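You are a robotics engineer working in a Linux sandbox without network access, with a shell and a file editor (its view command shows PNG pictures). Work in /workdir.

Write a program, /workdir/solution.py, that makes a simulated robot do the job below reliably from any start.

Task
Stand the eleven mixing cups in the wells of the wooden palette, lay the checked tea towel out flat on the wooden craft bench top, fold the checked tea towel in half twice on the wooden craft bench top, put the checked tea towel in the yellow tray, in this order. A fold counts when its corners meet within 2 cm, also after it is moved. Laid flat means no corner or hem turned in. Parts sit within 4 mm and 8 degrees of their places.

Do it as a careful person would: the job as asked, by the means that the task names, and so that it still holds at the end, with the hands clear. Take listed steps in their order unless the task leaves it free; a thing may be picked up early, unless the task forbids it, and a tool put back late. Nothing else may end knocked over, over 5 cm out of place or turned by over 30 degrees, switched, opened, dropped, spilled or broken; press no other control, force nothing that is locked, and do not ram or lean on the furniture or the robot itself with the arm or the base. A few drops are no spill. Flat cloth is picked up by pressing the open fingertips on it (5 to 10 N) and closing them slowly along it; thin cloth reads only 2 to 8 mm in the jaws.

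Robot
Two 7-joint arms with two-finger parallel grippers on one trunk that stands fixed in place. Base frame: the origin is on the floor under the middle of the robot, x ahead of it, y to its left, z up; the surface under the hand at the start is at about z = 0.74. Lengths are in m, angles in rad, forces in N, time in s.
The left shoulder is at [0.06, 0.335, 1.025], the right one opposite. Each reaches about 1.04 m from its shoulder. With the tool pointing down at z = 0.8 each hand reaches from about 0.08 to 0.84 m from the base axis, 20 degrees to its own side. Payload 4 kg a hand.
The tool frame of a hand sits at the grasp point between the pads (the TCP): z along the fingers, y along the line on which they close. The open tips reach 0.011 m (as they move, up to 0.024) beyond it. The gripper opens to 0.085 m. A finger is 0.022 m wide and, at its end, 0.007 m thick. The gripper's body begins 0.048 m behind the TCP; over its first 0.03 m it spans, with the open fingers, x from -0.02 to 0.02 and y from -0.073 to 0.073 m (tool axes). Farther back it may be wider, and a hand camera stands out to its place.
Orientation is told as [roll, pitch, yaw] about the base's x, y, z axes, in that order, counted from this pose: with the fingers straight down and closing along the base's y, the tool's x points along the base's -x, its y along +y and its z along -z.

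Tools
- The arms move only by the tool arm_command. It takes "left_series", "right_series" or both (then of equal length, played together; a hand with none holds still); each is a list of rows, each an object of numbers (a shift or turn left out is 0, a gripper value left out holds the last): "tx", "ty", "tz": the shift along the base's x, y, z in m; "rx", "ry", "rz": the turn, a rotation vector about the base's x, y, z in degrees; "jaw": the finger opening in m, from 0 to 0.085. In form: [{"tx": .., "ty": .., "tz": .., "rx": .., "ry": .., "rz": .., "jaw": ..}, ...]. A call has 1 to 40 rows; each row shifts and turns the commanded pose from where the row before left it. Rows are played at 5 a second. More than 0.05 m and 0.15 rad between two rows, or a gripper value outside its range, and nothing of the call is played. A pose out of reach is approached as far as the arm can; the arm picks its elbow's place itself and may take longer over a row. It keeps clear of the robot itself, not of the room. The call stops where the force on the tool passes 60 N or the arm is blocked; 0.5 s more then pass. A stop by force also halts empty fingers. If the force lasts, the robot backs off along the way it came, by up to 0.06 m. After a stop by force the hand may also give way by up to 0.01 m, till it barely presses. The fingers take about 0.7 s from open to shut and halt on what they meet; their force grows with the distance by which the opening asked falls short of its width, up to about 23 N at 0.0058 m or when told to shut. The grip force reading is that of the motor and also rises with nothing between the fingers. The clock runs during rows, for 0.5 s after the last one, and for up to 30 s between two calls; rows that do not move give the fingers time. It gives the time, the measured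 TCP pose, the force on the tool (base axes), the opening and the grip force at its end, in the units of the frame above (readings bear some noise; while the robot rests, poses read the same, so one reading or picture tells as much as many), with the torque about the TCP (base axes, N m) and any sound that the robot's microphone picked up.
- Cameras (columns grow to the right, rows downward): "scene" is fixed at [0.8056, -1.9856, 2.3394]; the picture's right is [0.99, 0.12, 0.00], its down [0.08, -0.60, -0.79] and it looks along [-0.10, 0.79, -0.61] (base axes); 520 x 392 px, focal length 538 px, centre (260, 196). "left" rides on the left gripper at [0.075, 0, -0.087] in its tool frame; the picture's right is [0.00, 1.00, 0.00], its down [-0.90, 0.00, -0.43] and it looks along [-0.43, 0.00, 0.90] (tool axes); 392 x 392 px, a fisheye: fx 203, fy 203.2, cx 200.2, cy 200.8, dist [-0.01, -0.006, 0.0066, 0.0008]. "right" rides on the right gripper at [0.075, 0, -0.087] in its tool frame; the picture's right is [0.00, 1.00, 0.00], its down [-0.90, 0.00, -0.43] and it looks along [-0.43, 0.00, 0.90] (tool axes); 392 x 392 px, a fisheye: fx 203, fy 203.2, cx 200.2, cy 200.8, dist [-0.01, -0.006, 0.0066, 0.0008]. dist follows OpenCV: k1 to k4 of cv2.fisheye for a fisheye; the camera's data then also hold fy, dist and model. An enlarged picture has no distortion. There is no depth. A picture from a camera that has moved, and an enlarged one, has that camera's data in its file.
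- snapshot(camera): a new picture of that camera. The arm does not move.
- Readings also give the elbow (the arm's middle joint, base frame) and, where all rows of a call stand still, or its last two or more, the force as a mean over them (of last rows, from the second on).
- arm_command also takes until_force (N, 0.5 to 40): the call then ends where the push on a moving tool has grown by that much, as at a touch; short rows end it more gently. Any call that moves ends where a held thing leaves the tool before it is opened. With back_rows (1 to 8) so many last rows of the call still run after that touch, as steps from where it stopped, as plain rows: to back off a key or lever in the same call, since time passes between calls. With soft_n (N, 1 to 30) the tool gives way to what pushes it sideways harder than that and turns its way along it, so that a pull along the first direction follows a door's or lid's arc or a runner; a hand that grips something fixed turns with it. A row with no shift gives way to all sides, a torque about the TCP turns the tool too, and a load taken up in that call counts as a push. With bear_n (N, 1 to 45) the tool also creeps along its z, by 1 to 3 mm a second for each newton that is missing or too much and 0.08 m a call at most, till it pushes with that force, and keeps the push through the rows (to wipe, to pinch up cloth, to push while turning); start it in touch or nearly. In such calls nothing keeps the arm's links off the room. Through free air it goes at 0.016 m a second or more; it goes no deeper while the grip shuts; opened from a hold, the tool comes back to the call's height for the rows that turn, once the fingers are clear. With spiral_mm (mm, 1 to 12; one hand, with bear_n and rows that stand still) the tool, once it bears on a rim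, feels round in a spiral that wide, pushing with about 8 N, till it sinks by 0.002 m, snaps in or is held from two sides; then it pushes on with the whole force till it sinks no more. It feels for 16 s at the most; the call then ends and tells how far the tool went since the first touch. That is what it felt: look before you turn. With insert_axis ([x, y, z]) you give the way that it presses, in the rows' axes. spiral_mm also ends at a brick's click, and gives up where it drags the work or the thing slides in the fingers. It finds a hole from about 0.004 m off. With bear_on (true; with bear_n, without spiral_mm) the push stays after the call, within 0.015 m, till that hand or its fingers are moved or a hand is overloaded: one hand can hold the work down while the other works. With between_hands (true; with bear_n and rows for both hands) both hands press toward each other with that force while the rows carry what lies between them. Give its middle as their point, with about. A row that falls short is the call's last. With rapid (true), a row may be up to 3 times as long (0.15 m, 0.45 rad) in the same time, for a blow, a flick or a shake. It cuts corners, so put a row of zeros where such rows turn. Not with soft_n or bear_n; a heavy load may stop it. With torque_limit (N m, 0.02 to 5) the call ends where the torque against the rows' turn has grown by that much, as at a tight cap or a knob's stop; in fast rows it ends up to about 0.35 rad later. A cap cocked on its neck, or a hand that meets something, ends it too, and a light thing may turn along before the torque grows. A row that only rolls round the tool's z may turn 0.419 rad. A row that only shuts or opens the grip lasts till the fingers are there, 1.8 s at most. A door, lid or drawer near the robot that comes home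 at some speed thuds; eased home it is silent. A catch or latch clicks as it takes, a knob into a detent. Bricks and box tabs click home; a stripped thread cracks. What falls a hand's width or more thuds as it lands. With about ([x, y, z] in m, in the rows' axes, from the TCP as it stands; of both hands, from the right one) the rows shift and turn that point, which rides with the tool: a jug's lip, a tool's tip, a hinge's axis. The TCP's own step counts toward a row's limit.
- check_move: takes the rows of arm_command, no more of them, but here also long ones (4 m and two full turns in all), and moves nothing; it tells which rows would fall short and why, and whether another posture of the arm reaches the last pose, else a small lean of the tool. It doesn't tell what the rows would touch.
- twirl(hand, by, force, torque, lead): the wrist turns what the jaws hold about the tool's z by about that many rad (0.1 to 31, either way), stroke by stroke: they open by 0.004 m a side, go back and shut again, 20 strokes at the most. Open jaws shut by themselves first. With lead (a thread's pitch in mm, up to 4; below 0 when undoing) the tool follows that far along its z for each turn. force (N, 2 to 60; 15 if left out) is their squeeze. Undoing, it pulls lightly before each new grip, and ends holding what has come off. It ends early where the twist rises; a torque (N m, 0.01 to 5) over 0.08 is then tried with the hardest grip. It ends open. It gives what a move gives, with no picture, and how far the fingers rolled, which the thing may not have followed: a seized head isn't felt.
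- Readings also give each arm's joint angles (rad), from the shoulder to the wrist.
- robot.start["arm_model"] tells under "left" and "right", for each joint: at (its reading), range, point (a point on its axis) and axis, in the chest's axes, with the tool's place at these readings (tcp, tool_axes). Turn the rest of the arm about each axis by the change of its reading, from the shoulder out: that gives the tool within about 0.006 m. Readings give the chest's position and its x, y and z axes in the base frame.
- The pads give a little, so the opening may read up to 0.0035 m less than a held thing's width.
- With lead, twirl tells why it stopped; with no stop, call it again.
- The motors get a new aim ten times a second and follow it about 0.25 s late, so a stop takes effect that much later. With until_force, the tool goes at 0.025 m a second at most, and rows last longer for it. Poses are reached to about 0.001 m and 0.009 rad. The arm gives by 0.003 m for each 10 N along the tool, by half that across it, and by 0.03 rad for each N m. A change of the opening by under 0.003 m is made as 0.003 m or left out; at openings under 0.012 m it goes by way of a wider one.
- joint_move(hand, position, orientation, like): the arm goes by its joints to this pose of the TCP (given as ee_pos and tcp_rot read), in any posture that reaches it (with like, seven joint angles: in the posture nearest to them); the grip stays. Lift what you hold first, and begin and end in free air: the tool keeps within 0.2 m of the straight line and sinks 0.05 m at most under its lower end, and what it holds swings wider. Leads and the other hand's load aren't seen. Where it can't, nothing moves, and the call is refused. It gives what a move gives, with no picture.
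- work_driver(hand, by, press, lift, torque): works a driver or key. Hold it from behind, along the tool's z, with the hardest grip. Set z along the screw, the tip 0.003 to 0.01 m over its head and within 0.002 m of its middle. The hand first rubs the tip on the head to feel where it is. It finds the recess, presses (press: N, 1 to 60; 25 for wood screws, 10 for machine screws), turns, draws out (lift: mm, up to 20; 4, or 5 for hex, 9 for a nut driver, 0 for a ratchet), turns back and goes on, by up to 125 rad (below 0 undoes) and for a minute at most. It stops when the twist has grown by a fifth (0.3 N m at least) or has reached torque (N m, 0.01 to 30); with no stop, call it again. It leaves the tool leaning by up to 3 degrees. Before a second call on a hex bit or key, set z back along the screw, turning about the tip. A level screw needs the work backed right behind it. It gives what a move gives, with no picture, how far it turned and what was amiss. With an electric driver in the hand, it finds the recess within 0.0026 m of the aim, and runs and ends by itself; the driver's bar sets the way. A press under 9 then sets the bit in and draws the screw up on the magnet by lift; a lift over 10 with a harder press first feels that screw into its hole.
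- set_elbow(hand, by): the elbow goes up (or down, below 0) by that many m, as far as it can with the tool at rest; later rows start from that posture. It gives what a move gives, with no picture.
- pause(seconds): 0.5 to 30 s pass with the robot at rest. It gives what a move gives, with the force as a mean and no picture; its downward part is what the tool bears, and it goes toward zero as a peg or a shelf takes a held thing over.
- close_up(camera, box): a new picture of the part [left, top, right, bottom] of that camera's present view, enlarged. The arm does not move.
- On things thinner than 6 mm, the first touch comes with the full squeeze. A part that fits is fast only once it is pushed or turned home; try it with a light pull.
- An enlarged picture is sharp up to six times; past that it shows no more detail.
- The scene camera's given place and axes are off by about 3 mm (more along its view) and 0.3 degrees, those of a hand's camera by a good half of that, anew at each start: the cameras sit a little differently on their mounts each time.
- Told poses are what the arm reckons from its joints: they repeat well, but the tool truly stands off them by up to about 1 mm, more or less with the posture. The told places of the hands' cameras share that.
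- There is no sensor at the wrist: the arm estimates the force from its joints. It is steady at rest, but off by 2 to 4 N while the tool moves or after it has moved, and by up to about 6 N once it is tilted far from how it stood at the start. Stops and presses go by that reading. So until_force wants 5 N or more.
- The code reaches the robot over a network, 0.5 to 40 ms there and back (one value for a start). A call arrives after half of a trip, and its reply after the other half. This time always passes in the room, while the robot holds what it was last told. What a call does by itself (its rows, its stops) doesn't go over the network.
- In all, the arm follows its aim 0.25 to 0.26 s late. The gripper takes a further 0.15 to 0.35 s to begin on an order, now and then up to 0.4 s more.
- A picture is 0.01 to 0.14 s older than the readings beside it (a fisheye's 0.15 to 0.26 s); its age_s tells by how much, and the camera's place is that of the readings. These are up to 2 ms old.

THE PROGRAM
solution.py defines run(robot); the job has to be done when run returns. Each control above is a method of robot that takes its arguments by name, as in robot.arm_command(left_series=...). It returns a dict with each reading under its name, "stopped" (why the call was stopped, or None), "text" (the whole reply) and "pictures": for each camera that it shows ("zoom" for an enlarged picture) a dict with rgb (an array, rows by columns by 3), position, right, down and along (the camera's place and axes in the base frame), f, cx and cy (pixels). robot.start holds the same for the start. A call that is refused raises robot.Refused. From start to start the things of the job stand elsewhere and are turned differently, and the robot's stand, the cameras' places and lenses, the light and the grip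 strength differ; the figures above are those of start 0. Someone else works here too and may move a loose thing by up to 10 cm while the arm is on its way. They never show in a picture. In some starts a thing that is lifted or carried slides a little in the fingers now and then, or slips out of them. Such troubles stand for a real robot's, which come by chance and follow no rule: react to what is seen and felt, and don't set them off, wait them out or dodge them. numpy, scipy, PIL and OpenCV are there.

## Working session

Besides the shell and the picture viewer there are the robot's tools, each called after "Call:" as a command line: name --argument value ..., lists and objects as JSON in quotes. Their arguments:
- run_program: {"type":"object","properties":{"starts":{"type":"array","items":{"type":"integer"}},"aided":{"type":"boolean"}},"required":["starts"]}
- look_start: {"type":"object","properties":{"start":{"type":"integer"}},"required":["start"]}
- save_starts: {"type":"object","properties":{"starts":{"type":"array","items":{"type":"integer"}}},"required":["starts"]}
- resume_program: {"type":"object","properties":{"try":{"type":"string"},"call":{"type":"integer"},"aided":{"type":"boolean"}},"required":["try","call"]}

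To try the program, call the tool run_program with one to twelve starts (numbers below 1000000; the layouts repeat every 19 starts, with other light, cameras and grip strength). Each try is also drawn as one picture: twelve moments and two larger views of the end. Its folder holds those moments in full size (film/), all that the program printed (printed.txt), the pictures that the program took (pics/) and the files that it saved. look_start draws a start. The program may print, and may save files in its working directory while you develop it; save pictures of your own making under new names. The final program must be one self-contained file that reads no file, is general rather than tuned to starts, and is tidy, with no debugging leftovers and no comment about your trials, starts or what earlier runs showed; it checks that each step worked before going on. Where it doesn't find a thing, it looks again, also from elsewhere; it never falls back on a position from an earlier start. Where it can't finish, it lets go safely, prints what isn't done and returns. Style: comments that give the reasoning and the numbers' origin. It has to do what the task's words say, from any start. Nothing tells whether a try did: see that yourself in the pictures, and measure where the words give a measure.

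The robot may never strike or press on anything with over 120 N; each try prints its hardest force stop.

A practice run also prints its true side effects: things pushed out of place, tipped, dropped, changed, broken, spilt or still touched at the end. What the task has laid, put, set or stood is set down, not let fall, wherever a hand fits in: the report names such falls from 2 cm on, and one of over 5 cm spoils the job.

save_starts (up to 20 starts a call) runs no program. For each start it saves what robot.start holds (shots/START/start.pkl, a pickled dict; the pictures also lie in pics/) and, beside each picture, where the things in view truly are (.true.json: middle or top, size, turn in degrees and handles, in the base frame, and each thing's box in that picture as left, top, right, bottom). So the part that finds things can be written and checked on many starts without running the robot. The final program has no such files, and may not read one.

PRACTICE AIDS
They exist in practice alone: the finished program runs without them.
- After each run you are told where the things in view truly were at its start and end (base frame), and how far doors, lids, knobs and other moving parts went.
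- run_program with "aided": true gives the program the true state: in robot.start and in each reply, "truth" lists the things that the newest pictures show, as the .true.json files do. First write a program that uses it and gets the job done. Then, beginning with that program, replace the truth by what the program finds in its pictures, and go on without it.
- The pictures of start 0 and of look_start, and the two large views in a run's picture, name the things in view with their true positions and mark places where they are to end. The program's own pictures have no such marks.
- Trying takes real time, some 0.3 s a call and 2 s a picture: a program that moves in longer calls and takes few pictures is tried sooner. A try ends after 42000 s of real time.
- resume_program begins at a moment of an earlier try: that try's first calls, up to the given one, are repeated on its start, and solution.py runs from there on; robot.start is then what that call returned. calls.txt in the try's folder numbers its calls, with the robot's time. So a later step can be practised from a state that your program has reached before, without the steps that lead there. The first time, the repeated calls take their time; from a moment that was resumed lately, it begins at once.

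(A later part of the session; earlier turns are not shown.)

```bash
cd /workdir && ls runs | tail -30 && cat dev/e16.py && cat dev/l614.sh
```

```text
045_start654
046_start654
047_start654
048_start654
049_start1
050_start654
051_start654
052_start654
053_start654
054_start654
055_start658
056_start658
057_start658
058_start658
059_start658
060_start658
061_start614
061_start619
061_start666
061_start667
061_start669
061_start670
061_start671
061_start673
061_start674
061_start676
061_start681
061_start683
062_start614
063_start614
def ramp(point, heading, tilt, width=0.0, height=0.002, lean=0.0):
    """Rolled by tilt about the heading; the tip of the finger on the left of the heading (its inner edge) is at the point."""
    roll = Rotation.from_rotvec(-tilt * at_height(direction(heading), 0), degrees=True)
    axes = roll.as_matrix() @ tool_axes(tool_pose(np.zeros(3), heading, lean))
    corner = np.abs(axes[2, :2]) @ (FINGER_WIDTH / 2, FINGER_THICKNESS)
    return pose_of(at_height(point, BENCH_Z + height + corner) - axes @ (0.0, -width / 2, tip_length(width)), axes, heading)
def corners(arms, tag, pics=('left',), box=(70, 90, 330, 320)):
    arms.settle()
    for h in pics: hand_shot(arms, h, tag, box)
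    if not pics: arms.call('snapshot', camera='right')
    t = true_thing('tea towel')
    if not t: return log(tag, 'no truth')
    C = np.array(t['own_corners']); D = np.linalg.norm(C[:, None] - C, axis=-1)
    log(tag, 'GAP', round(D.max() * 1000), (C * 1000).round().astype(int).tolist(), [round(arms.opening(h), 4) for h in HANDS], arms.force('left'))
    return C
def plan_ridge(self, ends, opening, way, stations):
    for leans in sorted(itertools.product(range(0, 40, 10), repeat=2), key=np.linalg.norm):
        for order, *flips in itertools.product((1, -1), [1], (-1, 1)):
            grips = []
            for hand, point, lean, flip in zip(HANDS, ends[::order], leans, flips):
                along = flip * unit(np.mean(ends, axis=0) - point)
                heading = wrap(bearing(along), azimuth(hand, point))
                grips.append(Grip(hand, point, along, np.zeros(2), opening, heading=heading, lean=flip * lean))
            ridge = Ridge(grips, way)
            if ridge.can_follow([(ridge.middle, 0, 0, 0), *stations]) and self.can_pinch(grips, ridge.paths(stations)):
                return ridge
    raise Trouble("the two hands find no room on the towel")
def fold1(hands, sheet, inset):
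    lane = hands.lane
    ends = np.array([sheet.find((TOWEL_LENGTH / 2, across)) for across in (inset, TOWEL_WIDTH - 0.04)])
    end = np.array([max(lane.edge_x + 0.02, 0.36) + TOWEL_LENGTH / 2 - 0.012, -0.015])
    way, tilt = direction(0), 20
    line, hanging = np.mean(ends, axis=0), TOWEL_LENGTH / 2 - 0.016
    start = end - (hanging + FOLD_DRAG) * way
    lifting = [(line + (0.15 + 0.85 * share) * (start - line), hanging + 0.035, share * tilt, share) for share in np.linspace(0, 1, 5)]
    laying = [(point, height, tilt) for point, height in ((start + 0.02 * way, hanging + 0.006), (start + 0.08 * way, hanging - 0.025),
        (end - 0.05 * way, 0.03), (end - 0.025 * way, 0.012), (end, 0.006))]
    ridge = plan_ridge(hands, ends, 0.04, way, lifting + laying)
    hands.rest('right')
    hands.pinch(ridge.grips); hands.carry(ridge, lifting); hands.carry(ridge, laying)
    log('RIDGE', ridge.turn, [(g.hand, g.point, g.heading, g.lean) for g in ridge.grips], end)
    return ridge, end
def scoop(hands, hand, pin, opening=0.05, step=0.0015):
    arms = hands.arms; tilt = np.degrees(np.arctan2(step, opening))
    at = lambda h: ramp(pin + [0, opening], 0, tilt, opening, h)
    arms.move({hand: at(0.07)}, jaw=opening); arms.move({hand: [at(0.025), at(0.012), at(0.005)]})
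    n = round(opening / 0.005)
    rows = [{"jaw": opening}] * 6 + [dict(ty=-opening / 2 / n, tz=-0.0001, jaw=w) for w in np.linspace(opening, 0, n + 1)[1:].tolist()] + [{"jaw": 0}] * 3
    arms.call("arm_command", **{hand + '_series': rows}, bear_n=9); arms.resync(hand)
def trace(hands, ridge, inset, depth=0.025, tilt=50, w=0.022):
    arms = hands.arms; p = hands.tip('left')[:2]; lean = ridge.grips[0].lean
    C = corners(arms, 'fold1'); y = p[1] + inset - depth
    arms.move({'left': [ramp(p, -90, 28, w / 2, 0.003, lean), ramp(p, -90, 33, w)]}, jaw=[w], step=0.005)
    corners(arms, 'open')
    arms.move({'left': [ramp((p[0] - 0.002, (p[1] + y) / 2), -45, 43, w), ramp((p[0] - 0.012, y), 0, tilt, w, lean=-10)]})
    corners(arms, 'round', HANDS)
    x_end = p[0] + 0.016 - TOWEL_LENGTH / 2 + 0.028
    for x, ln in zip(np.linspace(p[0] - 0.012, x_end, 4)[1:], (-15, -15, 0)):
        arms.move({'left': [ramp((x + 0.005, y), 0, tilt, w, lean=-15), ramp((x, y), 0, tilt, w, lean=ln)]}, step=0.008)
        corners(arms, 'run', HANDS)
    widths = np.linspace(w, 0, 5)
    arms.move({'left': [ramp((x_end, y), 0, tilt, v) for v in widths]}, jaw=widths[1:]); arms.set_jaws(['left'], 0)
    corners(arms, 'shut')
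    return np.array([x_end, y])
def experiment(job):
    hands = job.hands; arms = hands.arms; inset = 0.034
    ridge, end = fold1(hands, TopLayer.of_flat(hands.look()), inset)
    near = trace(hands, ridge, inset)
    arms.set_jaws(['right'], 0.03); del hands.held['right']
    arms.move({'right': [shifted(arms.aim['right'], a, 0, u) for a, u in ((0.035, 0.025), (0.04, 0.09))]}, step=0.015)
    view = hands.look(end - [0.07, 0], 0.33, CLOTH_Z + LAYER)
    C = corners(arms, 'look', ())
    x, y = view.edge.T
    far_x = np.percentile(x[np.abs(y - 0.07) < 0.025], 90) - 0.03
    right_y, left_y = np.percentile(y[np.abs(x - far_x) < 0.012], [15, 85])
    log('far', far_x, right_y, left_y)
    far = np.array([far_x, left_y - 0.034])
    scoop(hands, 'right', far); hands.held['right'] = ridge.grips[1]
    corners(arms, 'scoop', HANDS)
    right = C[C[:, 1] < -0.05].mean(0)[:2]; left = C[C[:, 1] > -0.05].mean(0)[:2]
    goals = dict(left=np.array([right[0] + near[0] - left[0], right[1] + 0.027]), right=np.array([far[0] + right[0] - left[0], right_y + 0.04]))
    S = ((0.1, 0.04, 42, 0), (0.5, 0.12, 5, 10), (0.85, 0.06, -20, 10), (1.0, 0.01, -30, 5))
    paths = dict(left=[ramp(near + s * (goals['left'] - near), 0, t, 0, h, ln) for s, h, t, ln in S],
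                 right=[ramp(far + s * (goals['right'] - far), 0, 0, 0, h * 0.92) for s, h, t, ln in S])
    log('can', arms.can_move(paths), goals)
    arms.move({h: p[:2] for h, p in paths.items()}, step=0.02); corners(arms, 'top', HANDS, (20, 20, 372, 372))
    arms.move({h: p[2:] for h, p in paths.items()}, step=0.015); corners(arms, 'over', HANDS)
    arms.set_jaws(HANDS, 0.016); hands.held.clear()
    arms.move({h: [shifted(arms.aim[h], 0, -a, u) for a, u in ((0.035, 0.012), (0.04, 0.1))] for h in HANDS}, step=0.012)
    hands.rest('left')
    view = hands.look(np.array([0.46, -0.09]), 0.3, CLOTH_Z + 3 * LAYER)
    corners(arms, 'END', ())
cd /workdir; d=$(ls -d runs/*_start614 | tail -1); date; grep -v "\] look\| tips " $d/log.txt | sed 's/array//g' | cut -c1-230; python3 dev/flow.py ${1:-0.6} $d/v*.jpg
```

Call:
resume_program --try "061_start614" --call 105 --aided true

```text
start 614: the program ran to its end; ended at 229 s after 60 calls; force stops 0; side effects: towel tray was pushed out of place; cup towel is still touched; picture: runs/064_start614/film.png
truly, at the start (base frame, m): mixing cup middle [0.37, -0.241, 0.758], turned -164.0 degrees; mixing cup middle [0.418, -0.297, 0.764], turned -90.0 degrees; mixing cup middle [0.429, -0.344, 0.764], turned -93.0 degrees; mixing cup middle [0.418, -0.429, 0.764], turned -90.0 degrees; mixing cup middle [0.476, -0.244, 0.764], turned -93.0 degrees; mixing cup middle [0.474, -0.33, 0.764], turned -90.0 degrees; mixing cup middle [0.474, -0.396, 0.764], turned -90.0 degrees; mixing cup middle [0.459, -0.493, 0.756], turned 177.0 degrees; mixing cup middle [0.53, -0.297, 0.764], turned -90.0 degrees; mixing cup middle [0.53, -0.363, 0.764], turned -90.0 degrees; mixing cup middle [0.53, -0.429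, 0.764], turned -90.0 degrees; checked tea towel middle [0.577, -0.058, 0.756], its own corners [[0.531, -0.104, 0.741], [0.517, 0.024, 0.741], [0.614, 0.053, 0.741], [0.62, -0.137, 0.741]], 29% lying open; towel tray top [0.552, 0.28, 0.744], turned -86.0 degrees; cup board middle [0.56, -0.33, 0.748], turned -90.0 degrees; wooden palette middle [0.65, -0.33, 0.758], turned -90.0 degrees; yellow tray middle [0.552, 0.28, 0.752], turned -86.0 degrees
truly, at the end (base frame, m): mixing cup middle [0.37, -0.241, 0.758], turned -164.0 degrees; mixing cup middle [0.418, -0.297, 0.764], turned -90.0 degrees; mixing cup middle [0.429, -0.344, 0.764], turned -93.0 degrees; mixing cup middle [0.418, -0.429, 0.764], turned -90.0 degrees; mixing cup middle [0.476, -0.244, 0.764], turned -93.0 degrees; mixing cup middle [0.474, -0.33, 0.764], turned -90.0 degrees; mixing cup middle [0.474, -0.396, 0.764], turned -90.0 degrees; mixing cup middle [0.459, -0.493, 0.756], turned 177.0 degrees; mixing cup middle [0.53, -0.297, 0.764], turned -90.0 degrees; mixing cup middle [0.53, -0.363, 0.764], turned -90.0 degrees; mixing cup middle [0.53, -0.429, 0.764], turned -90.0 degrees; checked tea towel middle [0.458, -0.052, 0.759], its own corners [[0.416, 0.071, 0.75], [0.407, 0.097, 0.744], [0.382, -0.186, 0.741], [0.38, -0.176, 0.742]], 37% lying open; wooden craft bench top top [0.745, -0.005, 0.74], turned -90.0 degrees; towel tray top [0.553, 0.424, 0.744], turned -90.0 degrees; cup board middle [0.56, -0.33, 0.748], turned -90.0 degrees; wooden palette middle [0.65, -0.33, 0.758], turned -90.0 degrees
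```

```bash
cd /workdir && sh dev/l614.sh 1.0
```

```text
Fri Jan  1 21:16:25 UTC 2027
[9 150s 7r]   TRUE  [[0.689, 0.232, 0.741], [0.691, -0.159, 0.741], [0.406, -0.172, 0.741], [0.395, 0.218, 0.741]] 0.98 0.75
[14 166s 62r] pinched [('left', ([0.6574, 0.0352]), 0.002, ([1.1, 0.3, 8.7]), 0.7653), ('right', ([0.44  , 0.0272]), 0.002, ([-0.5, -0.2,  8.4]), 0.7651)]
[15 168s 74r]   lifted [0.002, 0.002]
[16 174s 124r]   TRUE carried [[0.262, 0.13, 0.778], [0.277, 0.121, 0.773], [0.272, -0.166, 0.773], [0.262, -0.147, 0.777]] 0.11 0.97
[17 179s 164r]   TRUE carried [[0.371, 0.129, 0.743], [0.373, 0.124, 0.741], [0.377, -0.173, 0.741], [0.376, -0.163, 0.742]] 0.5 0.763
[17 179s 164r] RIDGE 87.879 [('left', ([0.6574, 0.0352]), -177.87900517483337, 0), ('right', ([0.44  , 0.0272]), 2.120994825166605, 0)] [ 0.5532 -0.015 ]
[19 180s 177r] fold1 GAP 302 [[372, 129, 743], [374, 124, 741], [377, -173, 741], [376, -163, 742]] [0.002, 0.002] [2.2 0.6 0.4]
[22 182s 197r] open GAP 302 [[372, 129, 743], [374, 124, 741], [377, -173, 741], [376, -163, 742]] [0.022, 0.002] [ 2.1 -1.6  2.2]
[23 187s 237r]   ELBOW y 0.4418
[26 188s 249r] round GAP 301 [[369, 128, 743], [371, 122, 741], [377, -173, 741], [376, -163, 742]] [0.022, 0.002] [ 0.4 -3.4  1.7]
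[30 191s 278r] run GAP 301 [[369, 127, 743], [371, 122, 741], [377, -174, 741], [376, -164, 742]] [0.022, 0.002] [ 0.3 -1.8  1. ]
[34 194s 309r] run GAP 295 [[357, 115, 743], [360, 110, 741], [379, -179, 741], [378, -169, 742]] [0.022, 0.002] [ 0.3 -1.2 -0.5]
[35 196s 330r]   ELBOW y 0.5549
[38 198s 343r] run GAP 283 [[339, 99, 743], [348, 97, 741], [380, -181, 741], [378, -172, 742]] [0.022, 0.002] [-1.  -0.9  2.1]
[42 206s 424r] shut GAP 285 [[340, 101, 743], [348, 99, 741], [380, -181, 741], [378, -171, 742]] [0.0015, 0.002] [ 0.1 -1.5  1. ]
[51 212s 469r]   TRUE  [[0.34, 0.101, 0.743], [0.348, 0.099, 0.741], [0.38, -0.182, 0.741], [0.379, -0.172, 0.742]] 0.44 0.781
[52 212s 472r] far 0.483 -0.174 0.1104
[58 223s 553r] scoop GAP 286 [[340, 101, 743], [348, 99, 741], [381, -182, 741], [379, -172, 742]] [0.0015, 0.002] [ 1.3 -2.   1.7]
[59 223s 554r]   !! check_move  left hand would fall short: row 2, 3, 4 (row 2: the arm would meet the other arm; short by 0.018 m and 0.087 rad; another posture of the arm reaches the last pose)
[59 223s 554r] can False {'left': ([ 0.4373, -0.15  ]), 'right': ([ 0.5185, -0.134 ])}
[60 229s 608r]   !! arm_command  left hand out of reach, approached as far as the arm can: row 11 (row 11: the arm would meet the other arm; short by 0.007 m and 0.035 rad)
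[60 229s 608r] CRASH Traceback (most recent call last):
  File "solution.py", line 2266, in run
    try: experiment(setup(robot))
         ~~~~~~~~~~^^^^^^^^^^^^^^
  File "solution.py", line 2353, in experiment
    arms.move({h: p[:2] for h, p in paths.items()}, step=0.02); corners(arms, 'top', HANDS, (20, 20, 372, 372))
    ~~~~~~~~~^^^^^^^^^^^^^^^^^^^^^^^^^^^^^^^^^^^^^^^^^^^^^^^^^
  File "solution.py", line 279, in move
    raise (Slipped if "left the tool" in why else Trouble)(why)
<run_path>.Trouble: left hand out of reach, approached as far as the arm can: row 11 (row 11: the arm would meet the other arm; short by 0.007 m and 0.035 rad)

(1576, 1639, 3)
```

View /workdir/view/m.jpg

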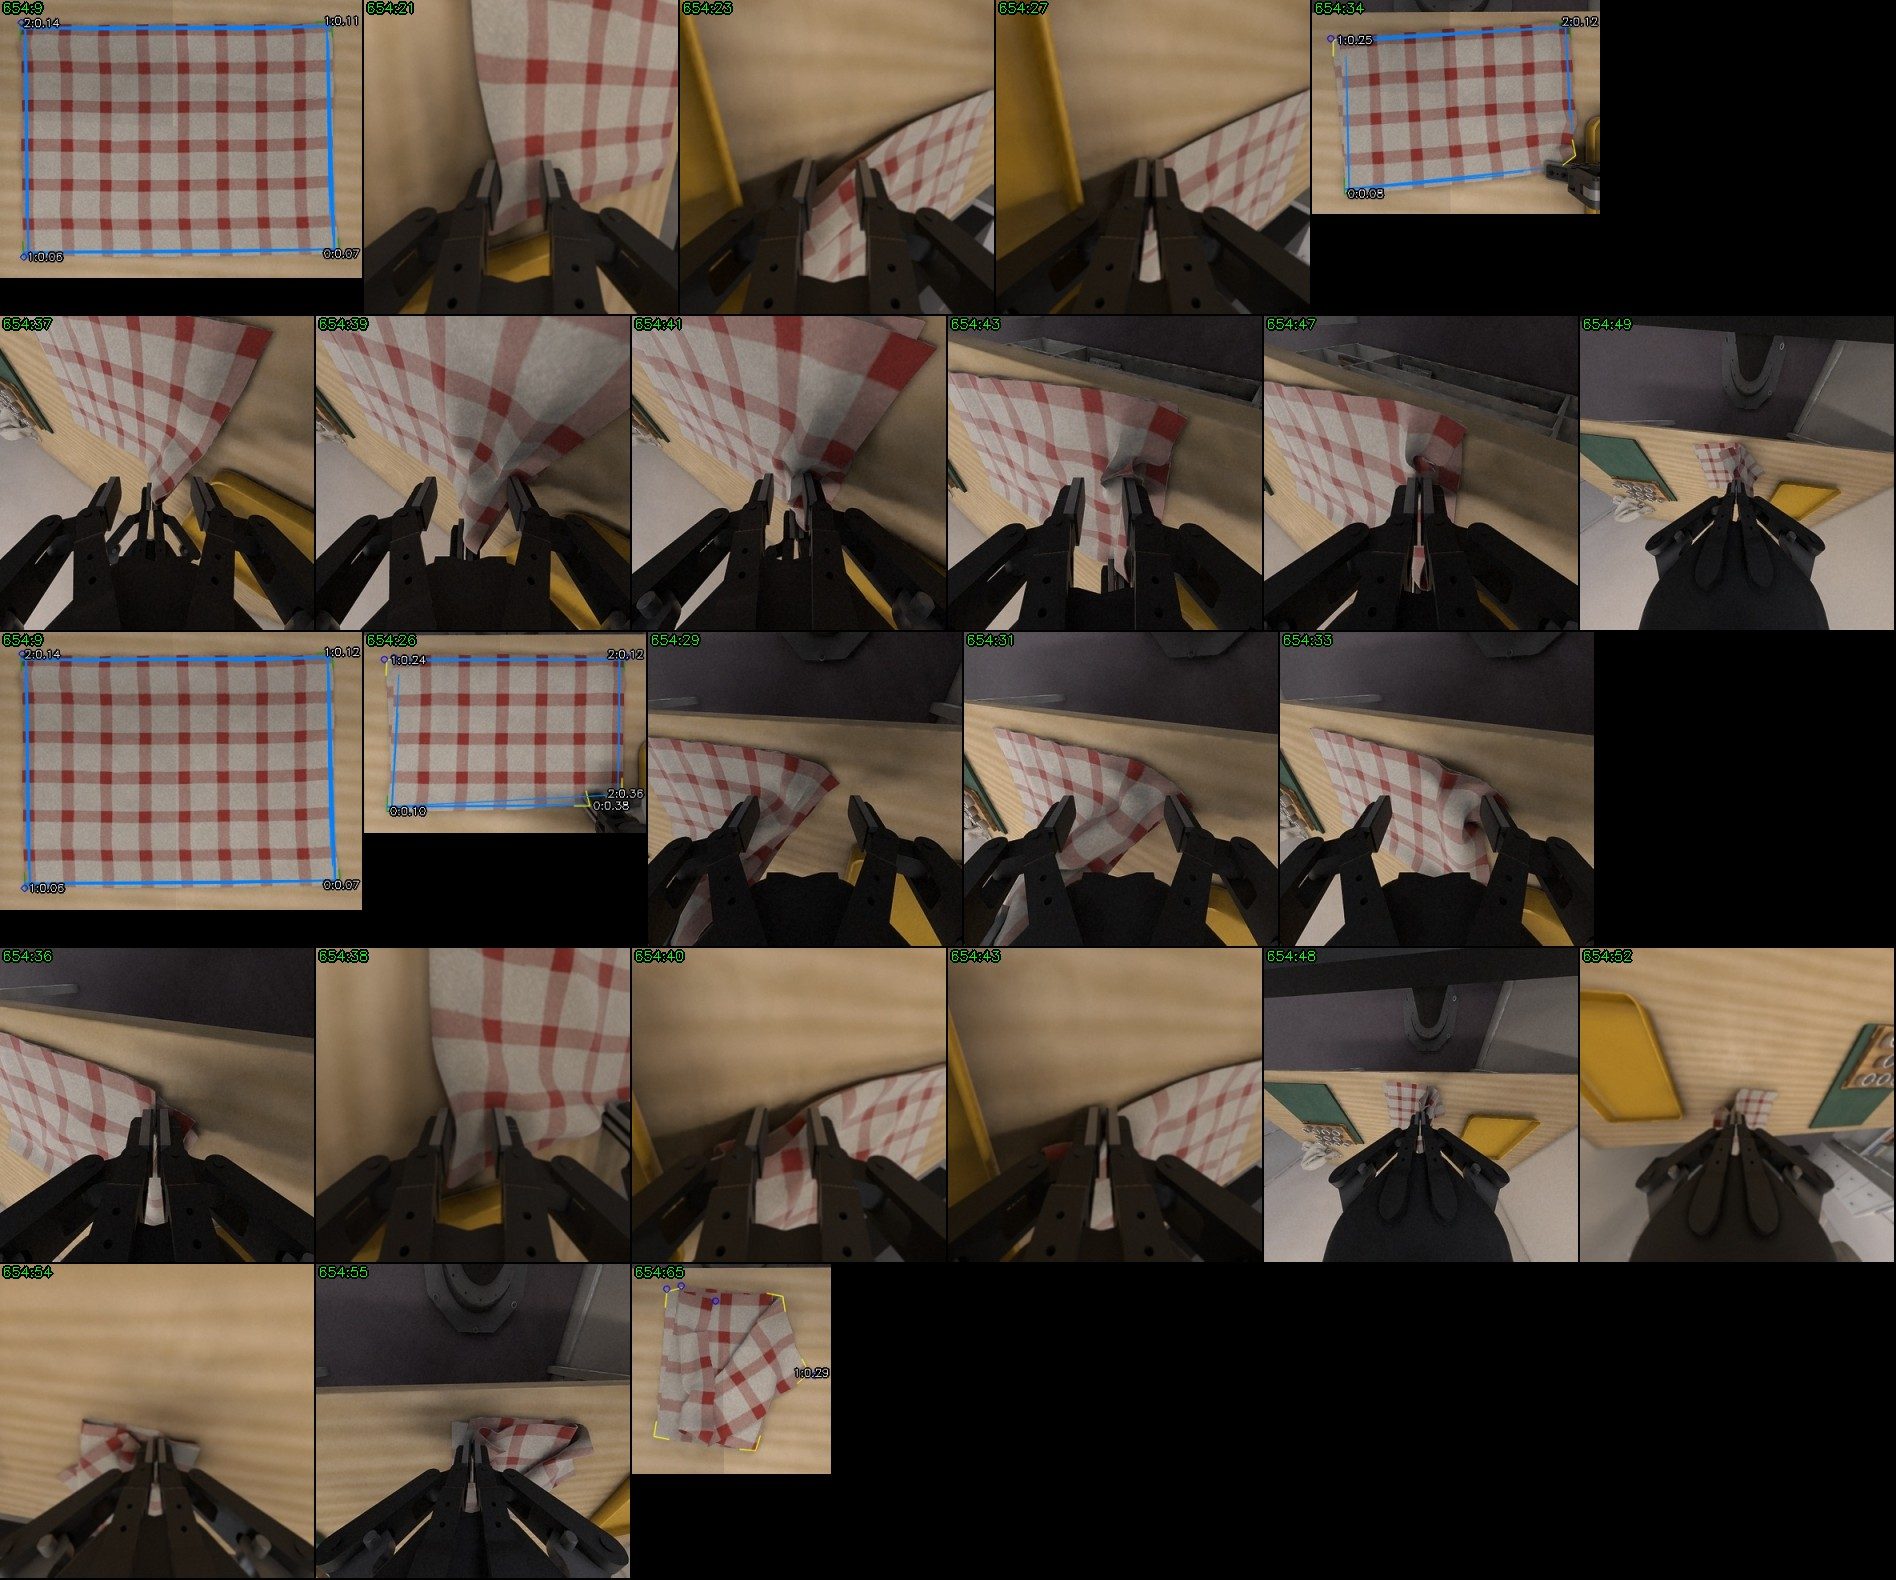

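```bash
cd /workdir; for r in 041 042; do d=$(ls -d runs/${r}_*); echo == $d; grep -v "\] look\| tips " $d/log.txt | sed 's/array//g' | cut -c1-220 | tail -25; ls $d/v*.jpg; done; python3 dev/flow.py 0.8 runs/041_*/v*.jpg / runs/042_*/v*.jpg
```

```text
== runs/041_start654
[16 437s 179r]   TRUE carried [[0.264, 0.143, 0.774], [0.265, 0.132, 0.774], [0.279, -0.14, 0.771], [0.257, -0.132, 0.775]] 0.08 0.97
[17 442s 219r]   TRUE carried [[0.373, 0.15, 0.742], [0.373, 0.144, 0.741], [0.372, -0.152, 0.741], [0.374, -0.14, 0.746]] 0.49 0.762
[26 454s 313r] shut left 0.002 [-1.3 -1.2  1.5]
[27 454s 315r]   TRUE  [[0.361, 0.15, 0.742], [0.361, 0.143, 0.741], [0.38, -0.153, 0.741], [0.381, -0.141, 0.746]] 0.49 0.769
[34 461s 395r]   TRUE  [[0.361, 0.15, 0.742], [0.361, 0.143, 0.741], [0.38, -0.153, 0.741], [0.381, -0.141, 0.746]] 0.49 0.769
[34 461s 395r] RESULT [ 7. 13.] share 0.495 body [-3. -0.] box [4. 5.]
[34 461s 395r] True [ 1. -1.] {'left': Grip(hand='left', point=([0.5452, 0.121 ]), along=([1., 0.]), inward=([ 0., -1.]), opening=0.0, flap=0.0, heading=0, lean=0, top=0.0, travel=(0.0, 0.0))}
[34 461s 395r] == fold 2 [0.5452 0.121 ] [0.3859 0.1217] [([ 0.5594, -0.0517]), ([ 0.4062, -0.1239])] [([-0.1224,  0.0371]), ([-0.1818,  0.1146])]
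[46 477s 573r] shut right 0.0016 [16.8  0.8  4. ]
[47 477s 575r]   TRUE  [[0.34, 0.141, 0.744], [0.338, 0.136, 0.743], [0.383, -0.156, 0.741], [0.382, -0.144, 0.745]] 0.49 0.762
[49 479s 598r]   TRUE top [[0.346, -0.012, 0.832], [0.457, 0.102, 0.744], [0.383, -0.156, 0.741], [0.382, -0.144, 0.745]] 0.34 0.888
[50 481s 625r]   !! arm_command stopped in row 9 (right hand): the held thing left the tool; the commanded pose is now the measured one
[50 481s 625r] CRASH Traceback (most recent call last):
  File "solution.py", line 2329, in run
    try: experiment(setup(robot))
         ~~~~~~~~~~^^^^^^^^^^^^^^
  File "solution.py", line 2333, in experiment
    packet=fold_again(job.hands,strip); job.check_folds(packet)
  File "solution.py", line 2075, in fold_again
    hands.arms.move(paths, step=0.02)
    ~~~~~~~~~~~~~~~^^^^^^^^^^^^^^^^^^
  File "solution.py", line 279, in move
    raise (Slipped if "left the tool" in why else Trouble)(why)
<run_path>.Slipped: stopped in row 9 (right hand): the held thing left the tool; the commanded pose is now the measured one

runs/041_start654/v001_towel_9.jpg
runs/041_start654/v002_open_21.jpg
runs/041_start654/v003_round_23.jpg
runs/041_start654/v004_shut_27.jpg
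runs/041_start654/v005_towel_34.jpg
runs/041_start654/v006_before_37.jpg
runs/041_start654/v007_under_39.jpg
runs/041_start654/v008_down_41.jpg
runs/041_start654/v009_run_43.jpg
runs/041_start654/v010_shut_47.jpg
runs/041_start654/v011_top_49.jpg
== runs/042_start654
[33 468s 421r]   TRUE down [[0.4, 0.138, 0.742], [0.4, 0.135, 0.741], [0.377, -0.153, 0.741], [0.375, -0.141, 0.745]] 0.48 0.766
[35 472s 465r] shut right 0.0024 [-0.3 -1.3  2.9]
[36 472s 467r]   TRUE  [[0.395, 0.143, 0.744], [0.406, 0.147, 0.744], [0.372, -0.145, 0.741], [0.367, -0.126, 0.747]] 0.47 0.762
[38 474s 479r]   TRUE open [[0.395, 0.143, 0.743], [0.405, 0.147, 0.744], [0.372, -0.145, 0.741], [0.367, -0.126, 0.747]] 0.47 0.762
[40 477s 523r]   TRUE round [[0.395, 0.143, 0.743], [0.405, 0.147, 0.744], [0.372, -0.145, 0.741], [0.367, -0.126, 0.747]] 0.46 0.765
[42 485s 594r] shut left 0.0032 [-1.4 -1.   4.2]
[43 485s 595r]   TRUE  [[0.395, 0.143, 0.743], [0.405, 0.147, 0.744], [0.378, -0.144, 0.741], [0.372, -0.126, 0.747]] 0.47 0.766
[48 489s 638r]   TRUE top [[0.4, 0.015, 0.829], [0.492, 0.082, 0.743], [0.377, -0.139, 0.741], [0.372, -0.12, 0.747]] 0.33 0.874
[55 492s 687r]   TRUE over [[0.403, -0.086, 0.761], [0.481, 0.048, 0.744], [0.376, -0.139, 0.741], [0.372, -0.121, 0.747]] 0.27 0.775
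[57 498s 734r]   elbow right [ 0.0533 -0.1218 -0.0292]
[65 504s 754r]   TRUE  [[0.39, -0.078, 0.751], [0.483, 0.046, 0.744], [0.375, -0.139, 0.741], [0.371, -0.121, 0.745]] 0.27 0.78
[65 504s 754r]   layers [[2.0, 2.0], [8.0, 9.0], [8.0, 21.0]]
[65 504s 754r] RESULT est 20.4
[65 504s 754r] RESULT [ 19.  64. 214.] share 0.263 body [11. -6.] box [42.  5.]
[65 504s 754r] CRASH Traceback (most recent call last):
  File "solution.py", line 2335, in run
    try: experiment(setup(robot))
         ~~~~~~~~~~^^^^^^^^^^^^^^
  File "solution.py", line 2339, in experiment
    packet=fold_again(job.hands,strip); job.check_folds(packet)
                                        ~~~~~~~~~~~~~~~^^^^^^^^
  File "solution.py", line 2159, in check_folds
    raise Trouble("the corners of the folded towel do not meet")
<run_path>.Trouble: the corners of the folded towel do not meet

runs/042_start654/v001_towel_9.jpg
runs/042_start654/v002_towel_26.jpg
runs/042_start654/v003_before_29.jpg
runs/042_start654/v004_under_31.jpg
runs/042_start654/v005_down_33.jpg
runs/042_start654/v006_shut_36.jpg
runs/042_start654/v007_open_38.jpg
runs/042_start654/v008_round_40.jpg
runs/042_start654/v009_shut_43.jpg
runs/042_start654/v011_top_48.jpg
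runs/042_start654/v013_top_52.jpg
runs/042_start654/v014_over_54.jpg
runs/042_start654/v015_over_55.jpg
runs/042_start654/v016_towel_65.jpg
(1580, 1896, 3)
```

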